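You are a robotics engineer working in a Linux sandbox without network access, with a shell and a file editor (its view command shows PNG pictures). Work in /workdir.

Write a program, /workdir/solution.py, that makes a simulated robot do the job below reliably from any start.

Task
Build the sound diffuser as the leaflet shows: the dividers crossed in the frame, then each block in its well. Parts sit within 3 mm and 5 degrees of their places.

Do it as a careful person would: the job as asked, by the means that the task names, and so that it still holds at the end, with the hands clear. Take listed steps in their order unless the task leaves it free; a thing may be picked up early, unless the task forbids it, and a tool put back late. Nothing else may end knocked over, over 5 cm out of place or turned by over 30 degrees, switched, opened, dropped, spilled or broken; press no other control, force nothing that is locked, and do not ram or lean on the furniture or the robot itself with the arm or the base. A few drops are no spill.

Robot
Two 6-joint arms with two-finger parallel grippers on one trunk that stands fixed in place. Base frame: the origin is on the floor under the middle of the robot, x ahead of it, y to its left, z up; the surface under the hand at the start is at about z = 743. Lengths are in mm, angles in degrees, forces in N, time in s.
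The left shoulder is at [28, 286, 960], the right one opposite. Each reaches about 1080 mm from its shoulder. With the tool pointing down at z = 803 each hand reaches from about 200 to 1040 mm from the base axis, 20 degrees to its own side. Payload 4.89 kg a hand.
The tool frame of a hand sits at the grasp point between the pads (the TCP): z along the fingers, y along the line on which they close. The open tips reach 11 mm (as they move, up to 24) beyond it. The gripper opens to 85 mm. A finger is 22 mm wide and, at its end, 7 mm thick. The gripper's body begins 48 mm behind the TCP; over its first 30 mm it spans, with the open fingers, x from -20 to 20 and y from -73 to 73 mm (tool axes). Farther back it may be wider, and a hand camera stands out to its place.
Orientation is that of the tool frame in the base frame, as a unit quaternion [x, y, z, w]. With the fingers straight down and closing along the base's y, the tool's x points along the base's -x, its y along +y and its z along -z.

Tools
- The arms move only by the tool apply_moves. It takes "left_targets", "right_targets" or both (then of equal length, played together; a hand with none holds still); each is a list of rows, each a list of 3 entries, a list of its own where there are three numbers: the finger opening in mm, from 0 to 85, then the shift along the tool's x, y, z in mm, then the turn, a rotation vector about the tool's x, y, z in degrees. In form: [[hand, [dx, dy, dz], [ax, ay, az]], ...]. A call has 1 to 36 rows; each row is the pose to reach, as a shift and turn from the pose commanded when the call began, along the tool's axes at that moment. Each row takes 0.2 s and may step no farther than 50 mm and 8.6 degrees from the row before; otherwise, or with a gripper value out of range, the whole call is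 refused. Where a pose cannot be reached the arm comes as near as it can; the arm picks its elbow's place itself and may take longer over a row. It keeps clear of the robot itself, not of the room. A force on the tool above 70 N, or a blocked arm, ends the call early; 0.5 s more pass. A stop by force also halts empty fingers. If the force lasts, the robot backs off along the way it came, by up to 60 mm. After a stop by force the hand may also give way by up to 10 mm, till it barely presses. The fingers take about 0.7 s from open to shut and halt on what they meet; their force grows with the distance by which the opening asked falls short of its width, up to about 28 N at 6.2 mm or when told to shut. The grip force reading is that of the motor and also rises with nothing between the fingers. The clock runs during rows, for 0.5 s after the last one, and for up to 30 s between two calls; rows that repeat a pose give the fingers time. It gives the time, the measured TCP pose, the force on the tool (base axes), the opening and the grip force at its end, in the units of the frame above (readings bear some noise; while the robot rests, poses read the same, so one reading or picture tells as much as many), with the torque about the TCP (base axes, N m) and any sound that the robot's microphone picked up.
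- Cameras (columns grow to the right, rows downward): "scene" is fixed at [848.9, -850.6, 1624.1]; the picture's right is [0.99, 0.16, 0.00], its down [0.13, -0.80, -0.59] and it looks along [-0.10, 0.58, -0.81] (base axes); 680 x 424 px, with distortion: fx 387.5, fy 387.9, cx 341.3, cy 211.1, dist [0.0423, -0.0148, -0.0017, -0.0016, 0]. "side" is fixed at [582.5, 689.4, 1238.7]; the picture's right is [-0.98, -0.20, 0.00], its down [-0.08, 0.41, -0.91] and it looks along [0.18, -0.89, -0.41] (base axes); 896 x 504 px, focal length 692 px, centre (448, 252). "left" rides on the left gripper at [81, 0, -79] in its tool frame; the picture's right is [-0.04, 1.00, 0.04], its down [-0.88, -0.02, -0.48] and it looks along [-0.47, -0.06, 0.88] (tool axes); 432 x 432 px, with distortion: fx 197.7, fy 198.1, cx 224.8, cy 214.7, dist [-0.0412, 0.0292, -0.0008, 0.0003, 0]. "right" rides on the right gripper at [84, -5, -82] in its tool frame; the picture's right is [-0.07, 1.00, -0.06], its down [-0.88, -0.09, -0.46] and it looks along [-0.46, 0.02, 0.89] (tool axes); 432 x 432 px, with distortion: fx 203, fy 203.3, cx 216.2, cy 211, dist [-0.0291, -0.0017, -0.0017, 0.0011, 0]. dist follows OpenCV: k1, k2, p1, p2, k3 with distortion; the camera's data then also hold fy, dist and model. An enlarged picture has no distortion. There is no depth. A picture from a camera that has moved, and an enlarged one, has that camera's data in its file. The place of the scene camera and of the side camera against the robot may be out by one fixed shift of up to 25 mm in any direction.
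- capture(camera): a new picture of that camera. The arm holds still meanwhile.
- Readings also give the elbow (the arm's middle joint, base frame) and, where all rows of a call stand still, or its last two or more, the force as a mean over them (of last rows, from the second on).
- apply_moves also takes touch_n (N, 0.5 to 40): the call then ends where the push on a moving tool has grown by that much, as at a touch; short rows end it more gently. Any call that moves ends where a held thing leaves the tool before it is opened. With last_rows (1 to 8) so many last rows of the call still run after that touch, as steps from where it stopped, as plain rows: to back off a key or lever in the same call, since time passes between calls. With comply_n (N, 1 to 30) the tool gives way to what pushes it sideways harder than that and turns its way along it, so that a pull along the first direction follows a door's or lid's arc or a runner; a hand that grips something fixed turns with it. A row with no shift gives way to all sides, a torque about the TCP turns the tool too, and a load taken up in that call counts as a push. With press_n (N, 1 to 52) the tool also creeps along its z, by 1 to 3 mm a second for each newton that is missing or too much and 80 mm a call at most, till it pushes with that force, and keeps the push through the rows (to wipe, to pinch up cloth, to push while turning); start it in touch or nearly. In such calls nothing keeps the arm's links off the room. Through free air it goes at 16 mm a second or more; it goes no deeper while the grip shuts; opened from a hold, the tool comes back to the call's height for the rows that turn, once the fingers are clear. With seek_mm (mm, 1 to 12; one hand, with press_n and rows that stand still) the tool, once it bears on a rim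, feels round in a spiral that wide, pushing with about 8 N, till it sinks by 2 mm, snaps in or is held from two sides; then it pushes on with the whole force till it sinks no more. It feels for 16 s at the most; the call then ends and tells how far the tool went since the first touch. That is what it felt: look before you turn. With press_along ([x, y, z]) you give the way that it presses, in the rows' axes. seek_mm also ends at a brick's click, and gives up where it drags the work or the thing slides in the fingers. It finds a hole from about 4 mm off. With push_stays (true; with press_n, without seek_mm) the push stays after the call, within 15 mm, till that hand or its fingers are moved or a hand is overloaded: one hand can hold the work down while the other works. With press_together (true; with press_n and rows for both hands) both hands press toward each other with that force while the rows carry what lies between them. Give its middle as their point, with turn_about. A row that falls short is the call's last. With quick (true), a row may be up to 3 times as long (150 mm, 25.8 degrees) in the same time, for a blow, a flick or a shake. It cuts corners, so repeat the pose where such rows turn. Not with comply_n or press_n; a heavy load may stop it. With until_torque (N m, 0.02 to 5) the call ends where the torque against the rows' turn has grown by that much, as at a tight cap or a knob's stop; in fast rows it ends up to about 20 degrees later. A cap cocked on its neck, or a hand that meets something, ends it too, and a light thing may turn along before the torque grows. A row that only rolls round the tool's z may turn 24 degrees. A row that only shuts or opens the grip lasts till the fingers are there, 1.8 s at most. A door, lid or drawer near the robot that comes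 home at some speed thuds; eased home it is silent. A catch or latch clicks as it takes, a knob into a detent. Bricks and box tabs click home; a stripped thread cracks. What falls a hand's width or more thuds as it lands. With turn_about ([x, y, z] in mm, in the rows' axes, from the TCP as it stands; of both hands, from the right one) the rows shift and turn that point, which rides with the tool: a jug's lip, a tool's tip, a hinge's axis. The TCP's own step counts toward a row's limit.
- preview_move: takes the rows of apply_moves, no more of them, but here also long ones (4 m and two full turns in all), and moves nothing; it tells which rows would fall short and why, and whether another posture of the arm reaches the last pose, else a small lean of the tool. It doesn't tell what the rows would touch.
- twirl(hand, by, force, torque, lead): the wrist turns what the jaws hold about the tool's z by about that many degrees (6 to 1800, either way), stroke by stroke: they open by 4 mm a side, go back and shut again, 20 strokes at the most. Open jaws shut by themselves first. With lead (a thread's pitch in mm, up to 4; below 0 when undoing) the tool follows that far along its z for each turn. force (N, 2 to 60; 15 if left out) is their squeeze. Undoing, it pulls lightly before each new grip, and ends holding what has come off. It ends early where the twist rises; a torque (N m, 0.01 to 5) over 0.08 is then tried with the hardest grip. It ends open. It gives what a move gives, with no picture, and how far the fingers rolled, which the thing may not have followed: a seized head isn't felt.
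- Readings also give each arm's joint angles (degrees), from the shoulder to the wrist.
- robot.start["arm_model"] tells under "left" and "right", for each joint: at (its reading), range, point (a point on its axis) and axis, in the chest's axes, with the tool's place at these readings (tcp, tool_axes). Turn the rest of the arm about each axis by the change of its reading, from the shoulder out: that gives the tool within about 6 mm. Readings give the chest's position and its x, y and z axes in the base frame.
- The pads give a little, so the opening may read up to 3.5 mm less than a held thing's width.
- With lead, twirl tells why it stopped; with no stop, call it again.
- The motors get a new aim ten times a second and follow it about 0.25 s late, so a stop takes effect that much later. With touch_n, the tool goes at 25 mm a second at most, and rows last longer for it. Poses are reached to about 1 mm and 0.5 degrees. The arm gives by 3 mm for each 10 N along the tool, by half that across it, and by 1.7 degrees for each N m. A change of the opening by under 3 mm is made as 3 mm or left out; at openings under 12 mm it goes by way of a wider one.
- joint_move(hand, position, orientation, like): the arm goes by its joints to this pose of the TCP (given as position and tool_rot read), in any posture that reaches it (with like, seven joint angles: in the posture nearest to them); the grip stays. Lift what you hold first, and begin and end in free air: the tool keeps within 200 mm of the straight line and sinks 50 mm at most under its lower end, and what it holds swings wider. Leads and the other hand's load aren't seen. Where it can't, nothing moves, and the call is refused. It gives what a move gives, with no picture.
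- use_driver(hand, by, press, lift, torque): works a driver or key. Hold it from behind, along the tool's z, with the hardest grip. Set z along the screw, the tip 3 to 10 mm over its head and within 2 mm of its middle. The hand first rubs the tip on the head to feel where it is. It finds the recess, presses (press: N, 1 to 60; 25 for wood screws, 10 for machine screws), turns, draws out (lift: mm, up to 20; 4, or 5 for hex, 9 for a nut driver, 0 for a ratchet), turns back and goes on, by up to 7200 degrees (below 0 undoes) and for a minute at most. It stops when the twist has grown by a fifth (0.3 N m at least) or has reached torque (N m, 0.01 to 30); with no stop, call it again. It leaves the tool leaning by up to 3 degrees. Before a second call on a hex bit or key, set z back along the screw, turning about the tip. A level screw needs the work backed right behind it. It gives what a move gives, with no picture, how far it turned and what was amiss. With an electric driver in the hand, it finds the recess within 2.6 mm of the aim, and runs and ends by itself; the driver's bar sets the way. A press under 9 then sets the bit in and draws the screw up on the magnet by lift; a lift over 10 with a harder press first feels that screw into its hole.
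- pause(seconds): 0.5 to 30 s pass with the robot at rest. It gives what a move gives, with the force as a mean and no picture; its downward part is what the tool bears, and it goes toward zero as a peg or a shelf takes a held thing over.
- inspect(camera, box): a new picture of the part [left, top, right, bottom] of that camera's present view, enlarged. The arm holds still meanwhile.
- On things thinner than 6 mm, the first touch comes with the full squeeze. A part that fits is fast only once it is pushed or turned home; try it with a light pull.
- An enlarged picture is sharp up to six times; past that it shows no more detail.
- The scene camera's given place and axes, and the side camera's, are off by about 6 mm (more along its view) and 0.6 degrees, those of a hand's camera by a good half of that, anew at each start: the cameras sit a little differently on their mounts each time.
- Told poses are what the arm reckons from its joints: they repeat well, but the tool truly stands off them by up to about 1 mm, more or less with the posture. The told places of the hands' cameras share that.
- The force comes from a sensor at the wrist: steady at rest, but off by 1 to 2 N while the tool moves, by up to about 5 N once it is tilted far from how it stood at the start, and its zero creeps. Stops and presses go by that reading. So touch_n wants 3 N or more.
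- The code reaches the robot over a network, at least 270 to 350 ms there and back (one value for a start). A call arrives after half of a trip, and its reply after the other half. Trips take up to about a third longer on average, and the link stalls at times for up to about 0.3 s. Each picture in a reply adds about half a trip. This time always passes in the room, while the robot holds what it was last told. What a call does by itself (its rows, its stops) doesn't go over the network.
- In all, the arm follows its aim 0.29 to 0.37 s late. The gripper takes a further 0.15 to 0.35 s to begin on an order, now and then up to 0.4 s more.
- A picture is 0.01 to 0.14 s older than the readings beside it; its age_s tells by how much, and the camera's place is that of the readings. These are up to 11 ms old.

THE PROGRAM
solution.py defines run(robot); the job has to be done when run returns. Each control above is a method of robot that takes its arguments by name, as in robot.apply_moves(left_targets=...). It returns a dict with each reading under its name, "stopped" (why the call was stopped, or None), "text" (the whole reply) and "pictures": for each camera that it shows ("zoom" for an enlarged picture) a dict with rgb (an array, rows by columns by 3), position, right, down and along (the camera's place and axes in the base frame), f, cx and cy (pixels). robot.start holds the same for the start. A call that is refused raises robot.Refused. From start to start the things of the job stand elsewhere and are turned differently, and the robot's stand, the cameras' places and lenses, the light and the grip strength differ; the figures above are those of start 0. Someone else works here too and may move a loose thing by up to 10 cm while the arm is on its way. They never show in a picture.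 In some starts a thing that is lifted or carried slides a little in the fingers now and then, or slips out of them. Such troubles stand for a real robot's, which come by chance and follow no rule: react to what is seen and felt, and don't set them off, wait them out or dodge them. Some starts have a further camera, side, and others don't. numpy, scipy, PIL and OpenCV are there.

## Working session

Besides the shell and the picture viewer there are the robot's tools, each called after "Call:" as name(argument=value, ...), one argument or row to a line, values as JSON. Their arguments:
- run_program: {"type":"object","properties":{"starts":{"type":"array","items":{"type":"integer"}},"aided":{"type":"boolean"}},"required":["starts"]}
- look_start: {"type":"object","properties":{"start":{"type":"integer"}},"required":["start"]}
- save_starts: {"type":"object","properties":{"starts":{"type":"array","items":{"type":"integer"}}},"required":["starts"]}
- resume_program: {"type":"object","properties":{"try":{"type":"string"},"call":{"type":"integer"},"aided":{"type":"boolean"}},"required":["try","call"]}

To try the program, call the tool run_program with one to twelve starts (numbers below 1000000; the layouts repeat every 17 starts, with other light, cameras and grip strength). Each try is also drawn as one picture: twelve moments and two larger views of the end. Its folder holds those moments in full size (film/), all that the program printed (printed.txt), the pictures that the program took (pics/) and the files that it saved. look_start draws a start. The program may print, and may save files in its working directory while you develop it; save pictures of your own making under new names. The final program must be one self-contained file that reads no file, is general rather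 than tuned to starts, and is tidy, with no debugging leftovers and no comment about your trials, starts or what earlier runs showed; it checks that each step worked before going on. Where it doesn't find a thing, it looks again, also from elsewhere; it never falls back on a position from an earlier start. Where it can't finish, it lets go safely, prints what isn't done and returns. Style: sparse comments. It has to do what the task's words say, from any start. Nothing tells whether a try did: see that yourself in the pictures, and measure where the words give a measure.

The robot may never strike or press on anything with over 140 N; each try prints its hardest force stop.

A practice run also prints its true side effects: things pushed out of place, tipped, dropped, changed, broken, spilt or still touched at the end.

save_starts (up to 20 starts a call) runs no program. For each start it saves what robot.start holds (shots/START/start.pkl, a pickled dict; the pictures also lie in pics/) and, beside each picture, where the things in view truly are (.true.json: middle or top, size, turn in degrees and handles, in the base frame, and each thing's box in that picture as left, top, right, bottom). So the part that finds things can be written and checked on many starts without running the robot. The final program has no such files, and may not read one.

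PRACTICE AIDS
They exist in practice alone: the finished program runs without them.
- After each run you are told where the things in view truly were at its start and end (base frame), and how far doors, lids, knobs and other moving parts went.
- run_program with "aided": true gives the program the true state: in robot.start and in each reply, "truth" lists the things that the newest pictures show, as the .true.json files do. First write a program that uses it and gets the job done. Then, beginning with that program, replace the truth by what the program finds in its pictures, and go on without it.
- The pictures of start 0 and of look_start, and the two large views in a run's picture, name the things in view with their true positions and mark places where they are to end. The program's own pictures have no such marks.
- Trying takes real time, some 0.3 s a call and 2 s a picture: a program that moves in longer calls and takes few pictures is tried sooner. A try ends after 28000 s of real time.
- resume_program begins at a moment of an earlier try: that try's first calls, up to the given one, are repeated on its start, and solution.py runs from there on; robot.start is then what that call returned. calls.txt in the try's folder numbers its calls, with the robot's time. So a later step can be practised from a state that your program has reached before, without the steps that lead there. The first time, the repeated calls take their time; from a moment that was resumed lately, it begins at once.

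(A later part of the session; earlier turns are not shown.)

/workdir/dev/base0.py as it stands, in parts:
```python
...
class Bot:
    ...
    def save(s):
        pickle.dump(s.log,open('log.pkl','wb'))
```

Call:
run_program(
  starts=[1],
  aided=true,
)

```text
start 1: the program ran to its end; ended at 61 s after 47 calls; force stops 0; side effects: none; picture: runs/005_start1/film.png
truly, at the start (base frame, mm): upper divider middle [736.0, 327.0, 756.0], turned -91.0 degrees; upper divider middle [786.0, 319.0, 756.0], turned -93.0 degrees; upper divider middle [824.0, 309.0, 756.0], turned -93.0 degrees; lower divider middle [862.0, 315.0, 756.0], turned -93.0 degrees; lower divider middle [900.0, 314.0, 756.0], turned -93.0 degrees; lower divider middle [921.0, 307.0, 756.0], turned -93.0 degrees; short block middle [853.0, -177.0, 760.0], turned -27.0 degrees; short block middle [873.0, -106.0, 760.0], turned 161.0 degrees; short block middle [807.0, -334.0, 760.0], turned -53.0 degrees; short block middle [668.0, -115.0, 760.0], turned -5.0 degrees; medium block middle [741.0, -423.0, 772.0], turned -28.0 degrees; medium block middle [932.0, -328.0, 772.0], turned 44.0 degrees; medium block middle [646.0, -360.0, 772.0], turned 36.0 degrees; medium block middle [749.0, -199.0, 772.0], turned 116.0 degrees; tall block middle [580.0, -97.0, 784.0], turned 43.0 degrees; tall block middle [1087.0, -343.0, 784.0], turned -26.0 degrees
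truly, at the end (base frame, mm): upper divider middle [736.0, 327.0, 756.0], turned -91.0 degrees; upper divider middle [786.0, 319.0, 756.0], turned -93.0 degrees; upper divider middle [824.0, 309.0, 756.0], turned -93.0 degrees; lower divider middle [862.0, 315.0, 756.0], turned -93.0 degrees; lower divider middle [900.0, 314.0, 756.0], turned -93.0 degrees; lower divider middle [921.0, 307.0, 756.0], turned -93.0 degrees; short block middle [853.0, -177.0, 760.0], turned -27.0 degrees; short block middle [873.0, -106.0, 760.0], turned 161.0 degrees; short block middle [807.0, -334.0, 760.0], turned -53.0 degrees; short block middle [668.0, -115.0, 760.0], turned -5.0 degrees; medium block middle [741.0, -423.0, 772.0], turned -28.0 degrees; medium block middle [932.0, -328.0, 772.0], turned 44.0 degrees; medium block middle [646.0, -360.0, 772.0], turned 36.0 degrees; medium block middle [749.0, -199.0, 772.0], turned 116.0 degrees; tall block middle [580.0, -97.0, 784.0], turned 43.0 degrees; tall block middle [1087.0, -343.0, 784.0], turned -26.0 degrees
[-0.12, -0.07, -0.07] gap 85.3 0.2 t 35.9 1.1s
shot 20 left [0, 0, 432, 432]  0.5 0.0s ['lower divider', 'medium block', 'short block', 'tall block', 'upper divider']
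shot 21 left [70, 60, 240, 230]  0.5 0.0s ['lower divider', 'medium block', 'short block', 'tall block', 'upper divider']
go left [650 100 950] err [0.1 0.1 0.1] [0.11 0.11 0.  ] None [17.0, 27.2, 0.0, 84.6, 111.7, 90.0, 17.0] F [-0.2, 0.0, 0.1] [0.01, -0.05, -0.02] gap 85.3 0.1 t 39.2 1.0s
go right [ 650 -220 1000] err [-0.5 -0.3  0.1] [0.05 0.12 0.26] None [-14.5, 20.5, 0.0, 100.3, 95.1, 31.3, -119.3] F [-0.2, 0.2, 0.2] [-0.01, 0.05, 0.07] gap 85.3 0.0 t 43.0 1.7s
shot 22 right [0, 0, 432, 432]  0.8 0.0s ['lower divider', 'medium block', 'short block', 'tall block', 'upper divider']
shot 23 right [116, 130, 316, 330]  0.7 0.0s ['lower divider', 'medium block', 'short block', 'tall block', 'upper divider']
go left [650 100 950] err [ 0.1 -0.2  0.1] [ 0.08  0.08 -0.  ] None [17.0, 27.2, 0.0, 84.6, 111.7, 90.0, -73.0] F [-0.1, 0.1, 0.0] [0.0, -0.02, 0.0] gap 85.3 0.1 t 47.4 1.4s
go left [650 100 950] err [ 0.1 -0.2  0.1] None None [17.0, 27.2, 0.0, 84.6, 111.7, 90.0, -72.9] F [-0.2, 0.3, 0.0] [-0.04, -0.04, 0.01] gap 85.3 0.0 t 49.3 1.0s
shot 24 right [156, 170, 276, 290] 85 0.6 0.0s ['lower divider', 'medium block', 'short block', 'tall block', 'upper divider']
go left [650 100 950] err [-0.2 -0.1 -1.1] None None [17.0, 27.3, 0.0, 84.7, 111.8, 90.0, -72.9] F [-0.2, 0.7, -0.3] [-0.08, -0.03, 0.0] gap 55.1 0.0 t 52.0 0.9s
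shot 25 right [156, 170, 276, 290] 55 0.5 0.0s ['lower divider', 'medium block', 'short block', 'tall block', 'upper divider']
go left [650 100 950] err [ 0.1 -0.3  0.1] None None [17.0, 27.2, 0.0, 84.6, 111.7, 90.0, -72.9] F [0.0, 0.5, -0.4] [-0.07, -0.02, 0.0] gap 40.3 0.0 t 54.4 0.7s
shot 26 right [156, 170, 276, 290] 40 0.8 0.0s ['lower divider', 'medium block', 'short block', 'tall block', 'upper divider']
go left [650 100 950] err [0.2 0.7 0. ] None None [16.9, 27.2, 0.0, 84.7, 111.7, 90.0, -73.0] F [-0.5, 0.3, -0.2] [-0.05, -0.09, 0.0] gap 16.4 0.0 t 57.3 1.0s
shot 27 right [156, 170, 276, 290] 16 0.5 0.0s ['lower divider', 'medium block', 'short block', 'tall block', 'upper divider']
go left [650 100 950] err [ 0.1 -0.3  0.1] None None [17.0, 27.2, 0.0, 84.6, 111.7, 90.0, -72.9] F [-0.2, 0.6, -0.4] [-0.09, -0.04, -0.02] gap 0.0 20.7 t 60.0 1.1s
shot 28 right [156, 170, 276, 290] 0 0.7 0.0s ['lower divider', 'medium block', 'short block', 'tall block', 'upper divider']
```

```bash
cd /workdir; D=$(ls -d runs/* | tail -1); echo $D; ls $D $D/pics | grep -v json | tr '\n' ' '; cut -c1-220 $D/printed.txt | grep -v '^left_\|^right_\|^chest'
```

```text
runs/005_start1
runs/005_start1: calls.txt film film.png log.pkl pics printed.txt solution.py  runs/005_start1/pics: 000_left.png 000_right.png 000_scene.png 000_side.png 003_left.png 004_zoom.png 005_zoom.png 008_left.png 009_zoom.png 011_zoom.png 012_zoom.png 014_zoom.png 016_zoom.png 017_zoom.png 018_zoom.png 022_zoom.png 023_zoom.png 024_zoom.png 026_zoom.png 027_zoom.png 028_zoom.png 031_zoom.png 032_zoom.png 033_zoom.png 037_zoom.png 038_zoom.png 042_zoom.png 043_zoom.png 047_zoom.png 049_zoom.png 052_zoom.png 054_zoom.png 057_zoom.png go right [ 550 -450 1050] err [-0.4  0.2  0.6] [ 0.   -0.11 -0.11] None [-19.4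, -1.3, 0.0, 104.9, 103.7, 89.9, -19.3] F [0.2, -0.4, 0.8] [0.06, 0.04, 0.01] gap 85.3 0.1 t 1.8 0.8s
go left [790.  54. 970.] err [-0.2  0.1 -0.5] [0.11 0.   0.  ] None [17.2, 47.8, 0.0, 47.1, 94.9, 90.1, 17.1] F [-0.1, 0.4, -1.0] [-0.06, -0.04, -0.02] gap 85.3 0.0 t 3.9 0.8s
t: 3.9
left joints allow a turn about the tool's z of: [190.0, -150.0]
shot 0 left None  0.5 0.0s ['lower divider', 'medium block', 'short block', 'tall block', 'upper divider']
shot 1 left [0, 0, 432, 432]  0.5 0.0s ['lower divider', 'medium block', 'short block', 'tall block', 'upper divider']
shot 2 left [110, 170, 340, 400]  0.5 0.0s ['lower divider', 'medium block', 'short block', 'tall block', 'upper divider']
go left [760.  54. 940.] err [0.3 0.1 0. ] [-0.11 -0.06 -0.01] None [19.3, 38.0, 0.0, 73.9, 126.1, 94.9, 18.7] F [-0.3, 0.4, -0.4] [-0.07, -0.07, -0.02] gap 85.3 0.0 t 6.7 0.8s
shot 3 left None  0.5 0.0s ['lower divider', 'medium block', 'short block', 'tall block', 'upper divider']
shot 4 left [100, 100, 340, 340]  0.5 0.0s ['lower divider', 'medium block', 'short block', 'tall block', 'upper divider']
go left [820.  54. 860.] err [-0.4  0.4 -0.5] [0.11 0.   0.  ] None [16.6, 56.0, 0.0, 48.1, 104.1, 90.1, 16.5] F [0.1, -0.6, -0.3] [0.09, 0.0, -0.01] gap 85.3 0.1 t 9.4 0.7s
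shot 5 left [0, 0, 432, 432]  0.5 0.0s ['lower divider', 'medium block', 'short block', 'tall block', 'upper divider']
shot 6 left [70, 20, 230, 180]  0.5 0.0s ['lower divider', 'medium block', 'short block', 'tall block', 'upper divider']
shot 7 left [210, 20, 370, 180]  0.6 0.0s ['lower divider', 'medium block', 'short block', 'tall block', 'upper divider']
go left [820.  54. 860.] err [ 0.5 -0.2  1.1] [-0.16  0.16  0.  ] None [16.5, 56.1, 0.0, 47.7, 103.7, 89.7, 106.5] F [0.3, 0.0, 0.2] [-0.03, 0.03, 0.0] gap 85.3 0.0 t 14.2 1.5s
shot 8 left [0, 0, 432, 432]  0.5 0.0s ['lower divider', 'medium block', 'short block', 'tall block', 'upper divider']
shot 9 left [70, 20, 230, 180]  0.5 0.0s ['lower divider', 'medium block', 'short block', 'tall block', 'upper divider']
shot 10 left [210, 20, 370, 180]  0.5 0.0s ['lower divider', 'medium block', 'short block', 'tall block', 'upper divider']
go left [820.  54. 860.] err [-0.2 -0.5 -0.3] [-0.08  0.24  0.16] None [16.6, 56.1, 0.0, 47.8, 103.8, 89.9, -73.2] F [-0.2, -0.2, 0.1] [0.02, -0.05, -0.02] gap 85.3 0.1 t 21.3 2.5s
shot 11 left [0, 0, 432, 432]  0.7 0.0s ['lower divider', 'medium block', 'short block', 'tall block', 'upper divider']
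shot 12 left [70, 20, 230, 180]  0.4 0.0s ['lower divider', 'medium block', 'short block', 'tall block', 'upper divider']
shot 13 left [210, 20, 370, 180]  0.5 0.0s ['lower divider', 'medium block', 'short block', 'tall block', 'upper divider']
go left [800 315 900] err [0.4 0.5 0.7] [-0.16 -0.32 -0.32] None [-2.3, 39.5, 0.0, 72.3, 112.1, 89.8, -92.6] F [-0.2, -0.1, -0.2] [0.01, -0.05, -0.01] gap 85.3 0.0 t 25.4 1.0s
shot 14 left [0, 0, 432, 432]  0.5 0.0s ['lower divider', 'medium block', 'short block', 'tall block', 'upper divider']
shot 15 left [70, 40, 240, 210]  0.5 0.0s ['lower divider', 'medium block', 'short block', 'tall block', 'upper divider']
shot 16 left [210, 40, 380, 210]  0.5 0.0s ['lower divider', 'medium block', 'short block', 'tall block', 'upper divider']
go left [800 400 860] err [-0.3  0.1  0.6] [ 0.33 -0.14  0.11] None [-16.6, 42.1, 0.0, 75.6, 110.4, 66.3, -108.1] F [-0.7, 1.0, 0.3] [-0.12, -0.16, 0.04] gap 85.3 0.0 t 28.8 0.9s
shot 17 left [0, 0, 432, 432]  0.5 0.0s ['lower divider', 'medium block', 'short block', 'tall block', 'upper divider']
shot 18 left [70, 60, 240, 230]  0.5 0.0s ['lower divider', 'medium block', 'short block', 'tall block', 'upper divider']
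shot 19 left [210, 60, 380, 230]  0.5 0.0s ['lower divider', 'medium block', 'short block', 'tall block', 'upper divider']
go left [ 800  250 1000] err [ 0.6 -0.2 -0.3] [0.11 0.23 0.11] None [2.8, 37.8, 0.0, 60.1, 97.7, 90.1, 2.9] F [0.5, -0.1, 0.6] [0.0, 0.06, -0.02] gap 85.3 0.1 t 33.6 1.3s
go left [ 850   50 1000] err [-0.8  0.   1. ] [-0.3  -0.16 -0.2 ] None [18.8, 42.5, 0.0, 64.0, 135.4, 99.1, 16.4] F [0.0, 0.6, -1.5] [-0.12, -0.07, -0.07] gap 85.3 0.2 t 35.9 1.1s
shot 20 left [0, 0, 432, 432]  0.5 0.0s ['lower divider', 'medium block', 'short block', 'tall block', 'upper divider']
shot 21 left [70, 60, 240, 230]  0.5 0.0s ['lower divider', 'medium block', 'short block', 'tall block', 'upper divider']
go left [650 100 950] err [0.1 0.1 0.1] [0.11 0.11 0.  ] None [17.0, 27.2, 0.0, 84.6, 111.7, 90.0, 17.0] F [-0.2, 0.0, 0.1] [0.01, -0.05, -0.02] gap 85.3 0.1 t 39.2 1.0s
go right [ 650 -220 1000] err [-0.5 -0.3  0.1] [0.05 0.12 0.26] None [-14.5, 20.5, 0.0, 100.3, 95.1, 31.3, -119.3] F [-0.2, 0.2, 0.2] [-0.01, 0.05, 0.07] gap 85.3 0.0 t 43.0 1.7s
shot 22 right [0, 0, 432, 432]  0.8 0.0s ['lower divider', 'medium block', 'short block', 'tall block', 'upper divider']
shot 23 right [116, 130, 316, 330]  0.7 0.0s ['lower divider', 'medium block', 'short block', 'tall block', 'upper divider']
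go left [650 100 950] err [ 0.1 -0.2  0.1] [ 0.08  0.08 -0.  ] None [17.0, 27.2, 0.0, 84.6, 111.7, 90.0, -73.0] F [-0.1, 0.1, 0.0] [0.0, -0.02, 0.0] gap 85.3 0.1 t 47.4 1.4s
go left [650 100 950] err [ 0.1 -0.2  0.1] None None [17.0, 27.2, 0.0, 84.6, 111.7, 90.0, -72.9] F [-0.2, 0.3, 0.0] [-0.04, -0.04, 0.01] gap 85.3 0.0 t 49.3 1.0s
shot 24 right [156, 170, 276, 290] 85 0.6 0.0s ['lower divider', 'medium block', 'short block', 'tall block', 'upper divider']
go left [650 100 950] err [-0.2 -0.1 -1.1] None None [17.0, 27.3, 0.0, 84.7, 111.8, 90.0, -72.9] F [-0.2, 0.7, -0.3] [-0.08, -0.03, 0.0] gap 55.1 0.0 t 52.0 0.9s
shot 25 right [156, 170, 276, 290] 55 0.5 0.0s ['lower divider', 'medium block', 'short block', 'tall block', 'upper divider']
go left [650 100 950] err [ 0.1 -0.3  0.1] None None [17.0, 27.2, 0.0, 84.6, 111.7, 90.0, -72.9] F [0.0, 0.5, -0.4] [-0.07, -0.02, 0.0] gap 40.3 0.0 t 54.4 0.7s
shot 26 right [156, 170, 276, 290] 40 0.8 0.0s ['lower divider', 'medium block', 'short block', 'tall block', 'upper divider']
go left [650 100 950] err [0.2 0.7 0. ] None None [16.9, 27.2, 0.0, 84.7, 111.7, 90.0, -73.0] F [-0.5, 0.3, -0.2] [-0.05, -0.09, 0.0] gap 16.4 0.0 t 57.3 1.0s
shot 27 right [156, 170, 276, 290] 16 0.5 0.0s ['lower divider', 'medium block', 'short block', 'tall block', 'upper divider']
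go left [650 100 950] err [ 0.1 -0.3  0.1] None None [17.0, 27.2, 0.0, 84.6, 111.7, 90.0, -72.9] F [-0.2, 0.6, -0.4] [-0.09, -0.04, -0.02] gap 0.0 20.7 t 60.0 1.1s
shot 28 right [156, 170, 276, 290] 0 0.7 0.0s ['lower divider', 'medium block', 'short block', 'tall block', 'upper divider']
```

```bash
cd /workdir; cat > lm.py <<'E'
import sys,cv2,numpy as np,pickle,glob
run=sys.argv[1]; nc=int(sys.argv[2]); sc=float(sys.argv[3]); idx=[int(i) for i in sys.argv[4:]]
L=pickle.load(open(glob.glob(f'runs/{run}*/log.pkl')[0],'rb'))
def rgb(p): return p['rgb'] if 'rgb' in p else cv2.imdecode(p['enc'],1)
ims=[cv2.resize(rgb(L[i])[...,::-1].copy(),None,fx=sc,fy=sc,interpolation=cv2.INTER_CUBIC if sc>1 else cv2.INTER_AREA) for i in idx]
h=max(i.shape[0] for i in ims); w=max(i.shape[1] for i in ims)
M=np.zeros((-(-len(ims)//nc)*h,nc*w,3),np.uint8)
for k,i in enumerate(ims):
    cv2.putText(i,f"{idx[k]} {L[idx[k]]['tag']}",(4,14),0,0.5,(0,255,255),1)
    M[k//nc*h:k//nc*h+i.shape[0],k%nc*w:k%nc*w+i.shape[1]]=i
cv2.imwrite('v/a.png',M)
E
python3 lm.py 005 4 1 14 15 16 17 18 19 20 22 23 24 26 28; mv v/a.png v/b.png; python3 lm.py 005 4 1 0 1 2 4 5 6 7 8
```

```text
(no output)
```

View /workdir/v/a.png

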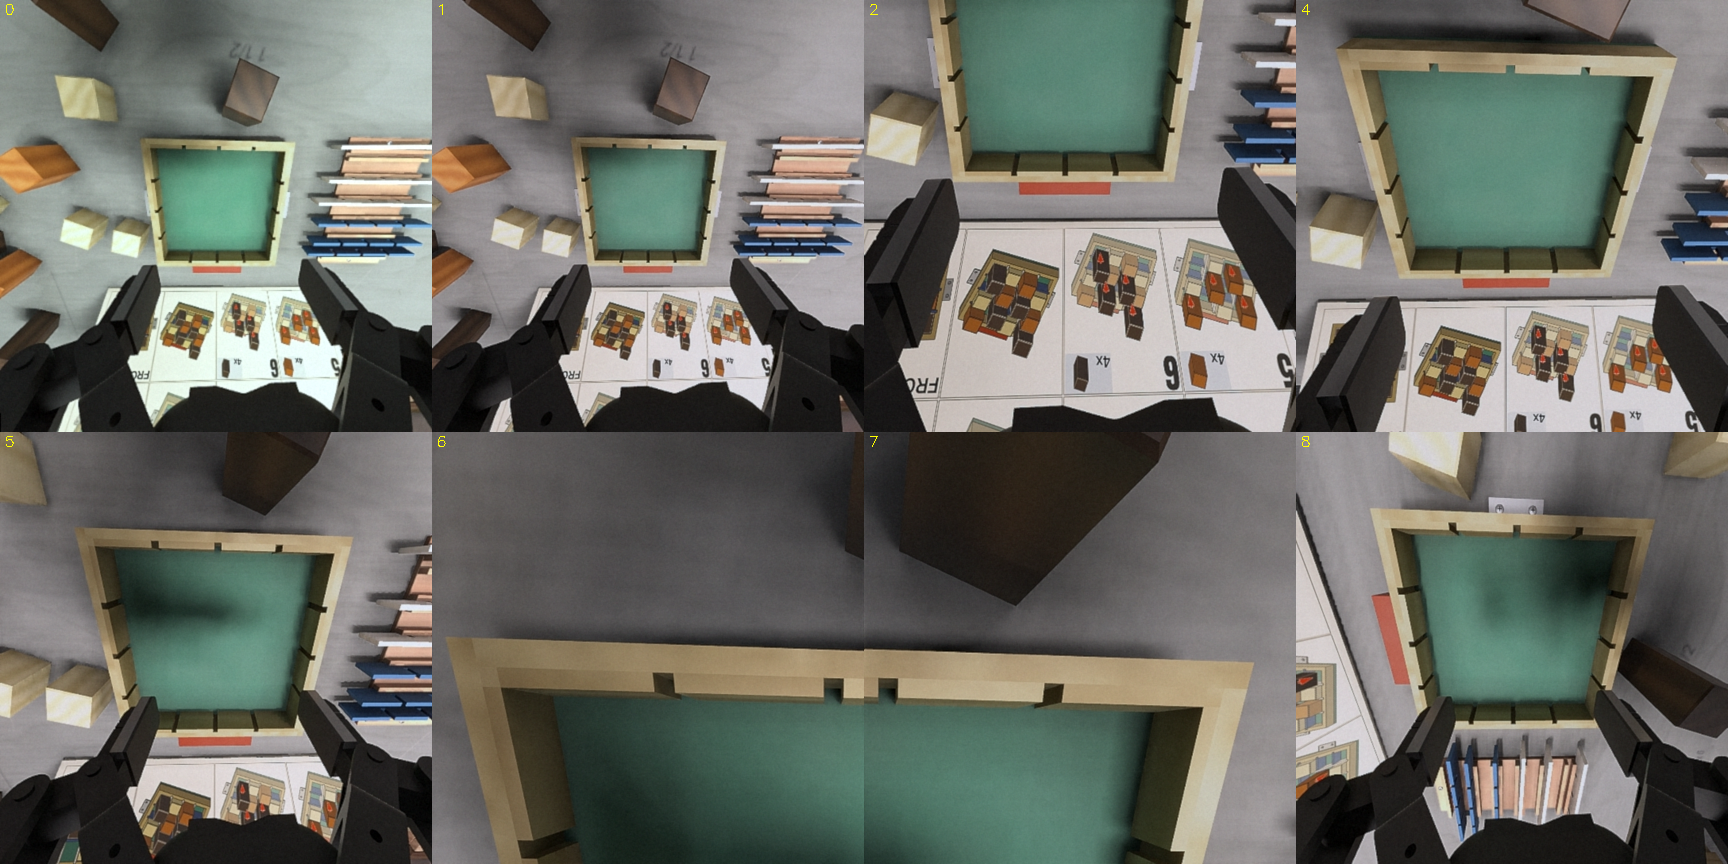

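View /workdir/v/b.png

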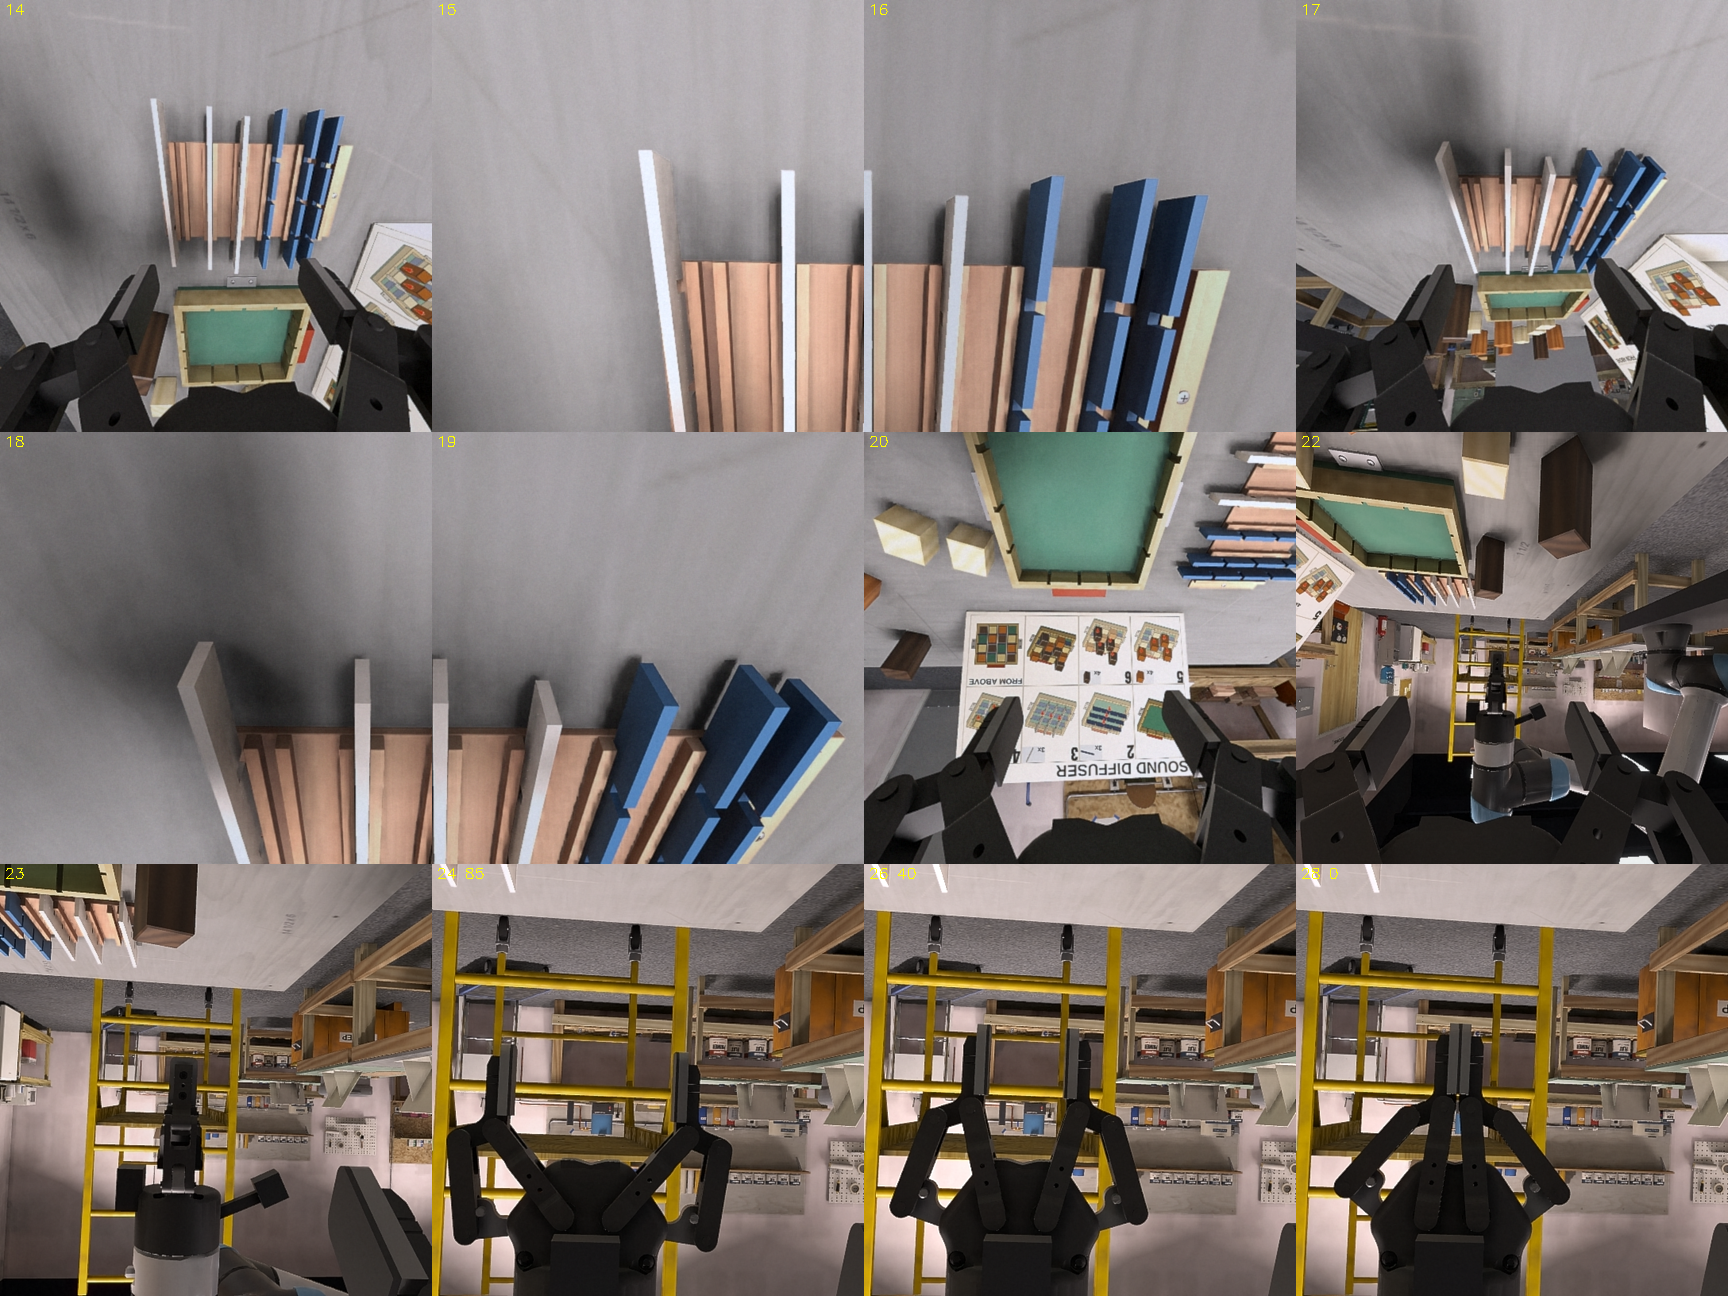

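```bash
cd /workdir; cat > dev/meas.py <<'E'
import pickle,glob,cv2,numpy as np
from scipy.spatial.transform import Rotation as Rot
from scipy.optimize import least_squares
from scipy.ndimage import gaussian_filter1d
np.set_printoptions(precision=3,suppress=True,linewidth=160)
def load(run): return pickle.load(open(glob.glob(f'/workdir/runs/{run}*/log.pkl')[0],'rb'))
def Rz(a): return Rot.from_rotvec([0,0,np.radians(a)]).as_matrix()
def cam(p,c=np.zeros(6)):
    R=np.stack([p['right'],p['down'],p['along']],1); u,_,v=np.linalg.svd(R); R=u@v
    return R@Rot.from_rotvec(np.radians(c[3:])).as_matrix(), p['position']+R@c[:3]
def proj(p,C,P):
    q=(P-C[1])@C[0]; return q[:,:2]/q[:,2:]*p['f']+[p['cx']-.5,p['cy']-.5]
def search(p,uv,t,r):
    im=p['rgb'].astype('f4'); n=np.stack([-t[:,1],t[:,0]],1); o=np.arange(-r-3,r+3.01,.5)
    acc=0
    for k in (-1.5,0,1.5):
        q=uv[:,None]+k*t[:,None]+o[None,:,None]*n[:,None]
        acc=acc+cv2.remap(im,q[...,0].astype('f4'),q[...,1].astype('f4'),cv2.INTER_CUBIC,borderMode=cv2.BORDER_REPLICATE)/3
    g=np.linalg.norm(gaussian_filter1d(acc,1.4,axis=1,order=1),axis=2)*2
    pk=(g[:,1:-1]>g[:,:-2])&(g[:,1:-1]>=g[:,2:])&(g[:,1:-1]>4)
    sc=np.where(pk,np.minimum(g[:,1:-1],15)*np.exp(-.5*(o[1:-1]/(r*.6))**2),0)
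    i=sc.argmax(1)+1; a=np.arange(len(uv)); l,m,h=g[a,i-1],g[a,i],g[a,i+1]
    off=o[i]+.25*(l-h)/np.minimum(l-2*m+h,-1e-6)
    return uv+off[:,None]*n,n,(sc.max(1)>0)&(abs(off)<r)
def occ(o,P,boxes):
    bad=np.zeros(len(P),bool)
    for R,c,h in boxes:
        a=(o-c)@R; d=(P-o)@R; d=np.where(abs(d)<1e-9,1e-9,d)
        t1=(-h-a)/d;t2=(h-a)/d; lo=np.minimum(t1,t2).max(1);hi=np.maximum(t1,t2).min(1)
        bad|=(lo<hi)&(lo<1)&(hi>0)
    return bad
def hand(p):
    s=p['state'];h=p['cam'];R=Rot.from_quat(s[h+'_tool_rot']).as_matrix();c=np.array(s[h+'_position']);g=s[h+'_finger_gap']
    B=[(R,c+R@[0,0,-90],np.array([40,40,42.]))]
    for k in(-1,1): B+=[(R,c+R@[0,k*(g/2+6),-8],np.array([16,11,26.+(8 if g<70 else 0)])),(R,c+R@[0,k*(g/2+10),-50],np.array([24,30,35.]))]
    return B
def sample(E):
    P=[];T=[]
    for a,b,n in E:
        a=np.array(a,float);b=np.array(b,float);u=(np.arange(n)+1)/(n+1)
        P.append(a+u[:,None]*(b-a));T.append(np.tile((b-a)/np.linalg.norm(b-a),(n,1)))
    return np.vstack(P),np.vstack(T)
def fit(L,idx,model,x0,camf,prior,rs=(5,4,3,2,1.5,1,.7,.7)):
    x=np.array(x0,float)
    for r in rs:
        P,T,boxes=model(x); M=[]
        for j,i in enumerate(idx):
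            p=L[i];C=camf(x,j,p);uv=proj(p,C,P);t=proj(p,C,P+.1*T)-uv;t/=np.linalg.norm(t,axis=1)[:,None]
            k=np.where((uv>4).all(1)&(uv<428).all(1)&~occ(C[1],P,boxes+hand(p)))[0]
            if not len(k): continue
            dep=np.median((P[k]-C[1])@C[0][:,2])
            q,n,ok=search(p,uv[k],t[k],max(2,r*p['f']/dep)); M.append((j,p,k[ok],q[ok],n[ok]))
        def res(x):
            P=model(x)[0]
            return np.concatenate([((proj(p,camf(x,j,p),P[k])-q)*n).sum(1) for j,p,k,q,n in M]+[prior(x)])
        s=least_squares(res,x,loss='cauchy',f_scale=max(.3,r/3),max_nfev=15);x=s.x
    print('med res',np.median(abs(s.fun)),len(s.fun))
    return x,M
def frame_model(x):
    cx,cy,z,yaw,O,I,H,pitch,gw,gd=x[:10];E=[];B=[];PP=[];TT=[]
    E.append(([O,-O,0],[O,O,0],40)); ys=[-I]+[k*pitch+s*gw/2 for k in(-1,0,1) for s in(-1,1)]+[I]
    for a,b in zip(ys[::2],ys[1::2]):
        E.append(([I,a,0],[I,b,0],9));E.append(([I,a,-H],[I,b,-H],6));B.append((np.array([I+gd/2,(a+b)/2,-H/2]),np.array([gd/2,(b-a)/2,H/2])-.05))
    for y in ys[1:-1]: E.append(([I,y,0],[I+gd,y,0],2));E.append(([I,y,0],[I,y,-H],5))
    for k in(-1,0,1):E.append(([I+gd,k*pitch-gw/2,0],[I+gd,k*pitch+gw/2,0],2))
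    B.append((np.array([(I+gd+O)/2,0,-H/2]),np.array([(O-I-gd)/2,O,H/2])-.05))
    P,T=sample(E);c=np.array([cx,cy,z]);boxes=[]
    for k in range(4):
        R=Rz(yaw+90*k);PP.append(P@R.T+c);TT.append(T@R.T);boxes+=[(R,c+R@a,h) for a,h in B]
    return np.vstack(PP),np.vstack(TT),boxes
def draw(M,P,camf,x,nc=3,sc=1.4,sel=None):
    ims=[]
    for j,p,k,q,n in M:
        if sel and j not in sel: continue
        im=cv2.resize(p['rgb'][...,::-1].copy(),None,fx=sc,fy=sc,interpolation=cv2.INTER_CUBIC)
        for u,v in (proj(p,camf(x,j,p),P[k])+.5)*sc-.5: cv2.circle(im,(int(u*8),int(v*8)),6,(0,0,255),-1,16,3)
        ims.append(im)
    while len(ims)%nc: ims.append(ims[0]*0)
    cv2.imwrite('/workdir/v/a.png',np.vstack([np.hstack(ims[i:i+nc]) for i in range(0,len(ims),nc)]))
if __name__=='__main__':
    L=load('005')
    obs={5:[(77,96),(352,105)],8:[(76,76),(359,87)],1:[(139,137),(295,142),(278,266),(153,266)],4:[(42,50),(380,57),(313,278),(101,278)]}
    cs={5:[(-1,-1),(-1,1)],8:[(1,-1),(-1,-1)],1:[(-1,-1),(-1,1),(1,1),(1,-1)],4:[(-1,-1),(-1,1),(1,1),(1,-1)]}
    def r0(x): return np.concatenate([(proj(L[i],cam(L[i],x[5:]),np.array([[a*x[4],b*x[4],0] for a,b in cs[i]])@Rz(x[3]).T+x[:3])-obs[i]).ravel() for i in obs]+[x[5:]/[3,3,3,.3,.3,.3]])
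    a=least_squares(r0,[820,54,770,0,106]+[0]*6).x;print(a)
    idx=[1,2,4,5,6,7,8,9,10,11,12,13,14,20];grp=[0,0,1,2,2,2,3,3,3,4,4,4,5,6]
    camf=lambda x,j,p:cam(p,x[10:16])
    x,M=fit(L,idx,frame_model,list(a[:5])+[a[4]-12,30,48.5,6.4,4.5]+list(a[5:]),camf,lambda x:x[10:16]*.02,rs=(2,2,1.5,1,1))
    print(x)
    camf=lambda x,j,p:cam(p,x[10:16]+x[16+6*grp[j]:22+6*grp[j]])
    x,M=fit(L,idx,frame_model,list(x)+[0]*42,camf,lambda x:np.tile(x[16:]/np.tile([.3,.3,.3,.1,.1,.1],7)*.05,36),rs=(1,.7,.5))
    print(x[:16]);print(x[4:10]/.992);print(x[16:].reshape(-1,6))
    np.save('/workdir/v/x005.npy',x)
    draw(M,frame_model(x)[0],camf,x,sel=[3,7,11])
E
time python3 dev/meas.py
```

```text
[825.247  46.187 772.842  -2.763 108.221  -2.507   0.298   2.096   0.231  -0.189   0.013]
med res 0.13505825355768847 3948
[825.087  46.816 772.562  -2.723 106.846  94.77   29.593  48.663   5.696   4.935  -1.179  -0.878   6.329  -0.032  -0.285   0.021]
med res 0.06764223625603433 5452
[825.354  46.883 772.099  -2.659 106.912  94.832  29.637  48.699   5.705   4.937  -1.175  -1.099   6.659  -0.056  -0.267  -0.038]
[107.774  95.597  29.876  49.092   5.751   4.977]
[[-0.078  0.051 -0.103 -0.003 -0.003 -0.015]
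 [ 0.03  -0.08   0.043 -0.032  0.013 -0.01 ]
 [-0.036 -0.022  0.16  -0.053  0.006 -0.019]
 [ 0.014  0.    -0.019 -0.009 -0.085 -0.031]
 [-0.019  0.001 -0.149  0.018  0.05   0.012]
 [ 0.017 -0.001  0.115  0.056  0.019  0.029]
 [ 0.071  0.051 -0.046  0.023 -0.002  0.035]]
real	0m3.447s
user	0m4.986s
sys	0m0.234s
```

View /workdir/v/a.png

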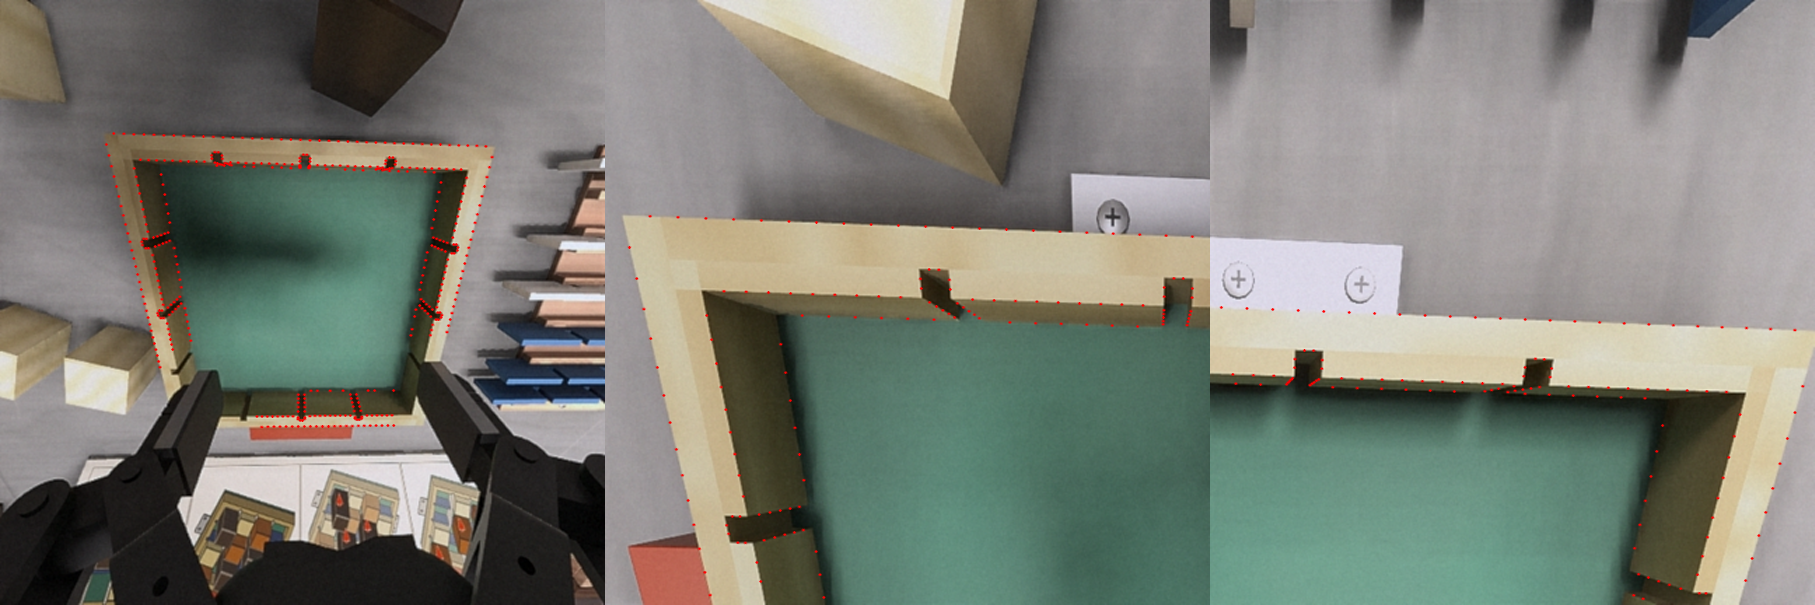

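```bash
cd /workdir; cat > dev/meas2.py <<'E'
from meas import *
L=load('005'); X=np.load('/workdir/v/x005.npy'); cc=X[10:16]; S=X[7]/49; print('S',S)
camf=lambda x,j,p:cam(p,cc)
def div_model(x,sg):
    cx,cy,z,yaw,l,t,H,pitch,nw,nd=x[:10];E=[];B=[]
    xs=[-l/2]+[k*pitch+s*nw/2 for k in(-1,0,1) for s in(-1,1)]+[l/2]
    for y in(-t/2,t/2):
        E.append(([-l/2,y,-H/2],[l/2,y,-H/2],40))
        for a,b in zip(xs[::2],xs[1::2]): E.append(([a,y,H/2],[b,y,H/2],10))
        for a in xs: E.append(([a,y,H/2],[a,y,-H/2 if abs(a)==l/2 else H/2-nd],5))
    for a in xs: E.append(([a,-t/2,H/2],[a,t/2,H/2],3));zz=-H/2 if abs(a)==l/2 else H/2-nd;E.append(([a,-t/2,zz],[a,t/2,zz],3))
    for a,b in zip(xs[::2],xs[1::2]):B.append((np.array([(a+b)/2,0,0]),np.array([(b-a)/2,t/2,H/2])-.03))
    B.append((np.array([0,0,-sg*nd/2]),np.array([l/2,t/2,(H-nd)/2])-.03))
    P,T=sample(E);P=P*[1,1,sg];T=T*[1,1,sg];R=Rz(yaw);c=np.array([cx,cy,z])
    return P@R.T+c,T@R.T,[(R,c+R@a,h) for a,h in B]+[(R,c+[0,0,-10],np.array([70,8,7]))]
for c,sg in(((786,319,756.3,-93),-1),((824,309,756.3,-93),-1),((862,315,756.3,-93),1),((900,314,756.3,-93),1),((736,327,756.3,-91),-1)):
    x0=np.array(list(c)+[199,5,29.8,48.7,6,15.3])
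    x,M=fit(L,[14,15,16,17,18,19,1,8,20,2,4,5,12,13],lambda x:div_model(x,sg),x0,camf,lambda x:(x-x0)*.05,rs=(2,1.5,1,.7,.7));print(x[:4],x[4:]/S)
def blk(x):
    cx,cy,z,yaw,w,H,ch,cv=x[:8];w=w/2;E=[];R=Rz(yaw);c=np.array([cx,cy,z])
    P,T=sample([([w,w,-H/2+3],[w,w,H/2-3],10),([w-ch,-w+2,H/2],[w-ch,w-2,H/2],10),([w,-w+2,H/2-cv],[w,w-2,H/2-cv],10),([w,-w+2,-H/2+cv],[w,w-2,-H/2+cv],10)])
    return np.vstack([P@Rz(yaw+90*k).T+c for k in range(4)]),np.vstack([T@Rz(yaw+90*k).T for k in range(4)]),[(R,c,np.array([w,w,H/2-cv])-.02),(R,c,np.array([w-ch,w-ch,H/2])-.02)]
for c in((873,-106,760,161),(668,-115,760,-5)):
    x0=np.array(list(c)+[42.5,49.7,1.5,1.5])
    x,M=fit(L,[1,2,4,5,8,9,10,20],blk,x0,camf,lambda x:(x-x0)*.05,rs=(1.5,1,.7,.5,.5));print(x[:4],x[4:]/S)
def ray(p,uv,c=cc):
    R,o=cam(p,c);d=R@[(uv[0]+.5-p['cx'])/p['f'],(uv[1]+.5-p['cy'])/p['f'],1];return o,d/np.linalg.norm(d)
def tri(obs):
    A=0;b=0
    for i,uv in obs:
        o,d=ray(L[i],uv);M=np.eye(3)-np.outer(d,d);A=A+M;b=b+M@o
    return np.linalg.solve(A,b)
loc=lambda P:(P-[X[0],X[1],734.5])@Rz(X[3])
print('leaf BR',loc(tri([(20,(103,181)),(1,(106,288))])))
print('leaf BL',loc(tri([(20,(320,183)),(14,(374,224)),(17,(364,235))])))
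def plane(p,uv,n,d,c=cc):
    o,v=ray(p,uv,c);return o+v*(d-o@n)/(v@n)
for i,uv in((15,(250,262)),(16,(365,271)),(14,(176,240))): print('rack',loc(plane(L[i],uv,np.array([0,0,1]),740.5)))
ims=[]
for i in(23,24,25,27):
    p=L[i];xs,zs=np.meshgrid(np.arange(-120,100,.5),np.arange(-40,200,.5))
    P=np.stack([650+xs,xs*0+100,950+zs],-1).reshape(-1,3);uv=proj(p,cam(p),P).reshape(*xs.shape,2).astype('f4')
    im=(255*(cv2.remap(p['rgb'][...,::-1],uv[...,0],uv[...,1],2)/255)**.55).astype('u1')
    for k in range(0,480,20):
        for l in range(0,440,20): im[k,l]=(0,0,255) if k%100!=80 and l%100!=40 else (0,255,255)
    ims.append(im)
cv2.imwrite('/workdir/v/a.png',np.hstack(ims))
E
cd dev; python3 meas2.py
```

```text
S 0.9938648758954012
med res 0.24131443550451742 610
[786.164 318.428 756.382 -92.768] [200.085   5.154  28.082  59.019   3.934  15.468]
med res 0.20043692516635114 636
[823.107 308.945 756.459 -93.131] [200.154   5.297  28.011  49.489   7.441  15.371]
med res 0.20136981480420824 907
[861.364 315.182 756.175 -92.723] [199.453   5.056  27.884  49.238   5.924  15.099]
med res 0.2514648167948532 820
[899.149 313.503 756.095 -92.677] [199.236   5.29   27.941  49.144   5.904  15.073]
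med res 0.15365509594901772 450
[734.822 326.522 753.599 -91.376] [196.012   5.299  28.431  49.493   4.864  15.45 ]
med res 0.1558760899044331 595
[ 873.111 -105.178  758.676  160.76 ] [42.485 50.254  1.38   2.113]
med res 0.11175283328593083 49
[ 668.656 -114.17   757.765   -4.693] [43.242 48.991  0.531  1.509]
leaf BR [ 263.373 -282.04   -68.453]
leaf BL [188.172 226.609   6.576]
rack [-101.547  333.77     6.   ]
rack [123.504 333.922   6.   ]
rack [-101.297  200.102    6.   ]
```

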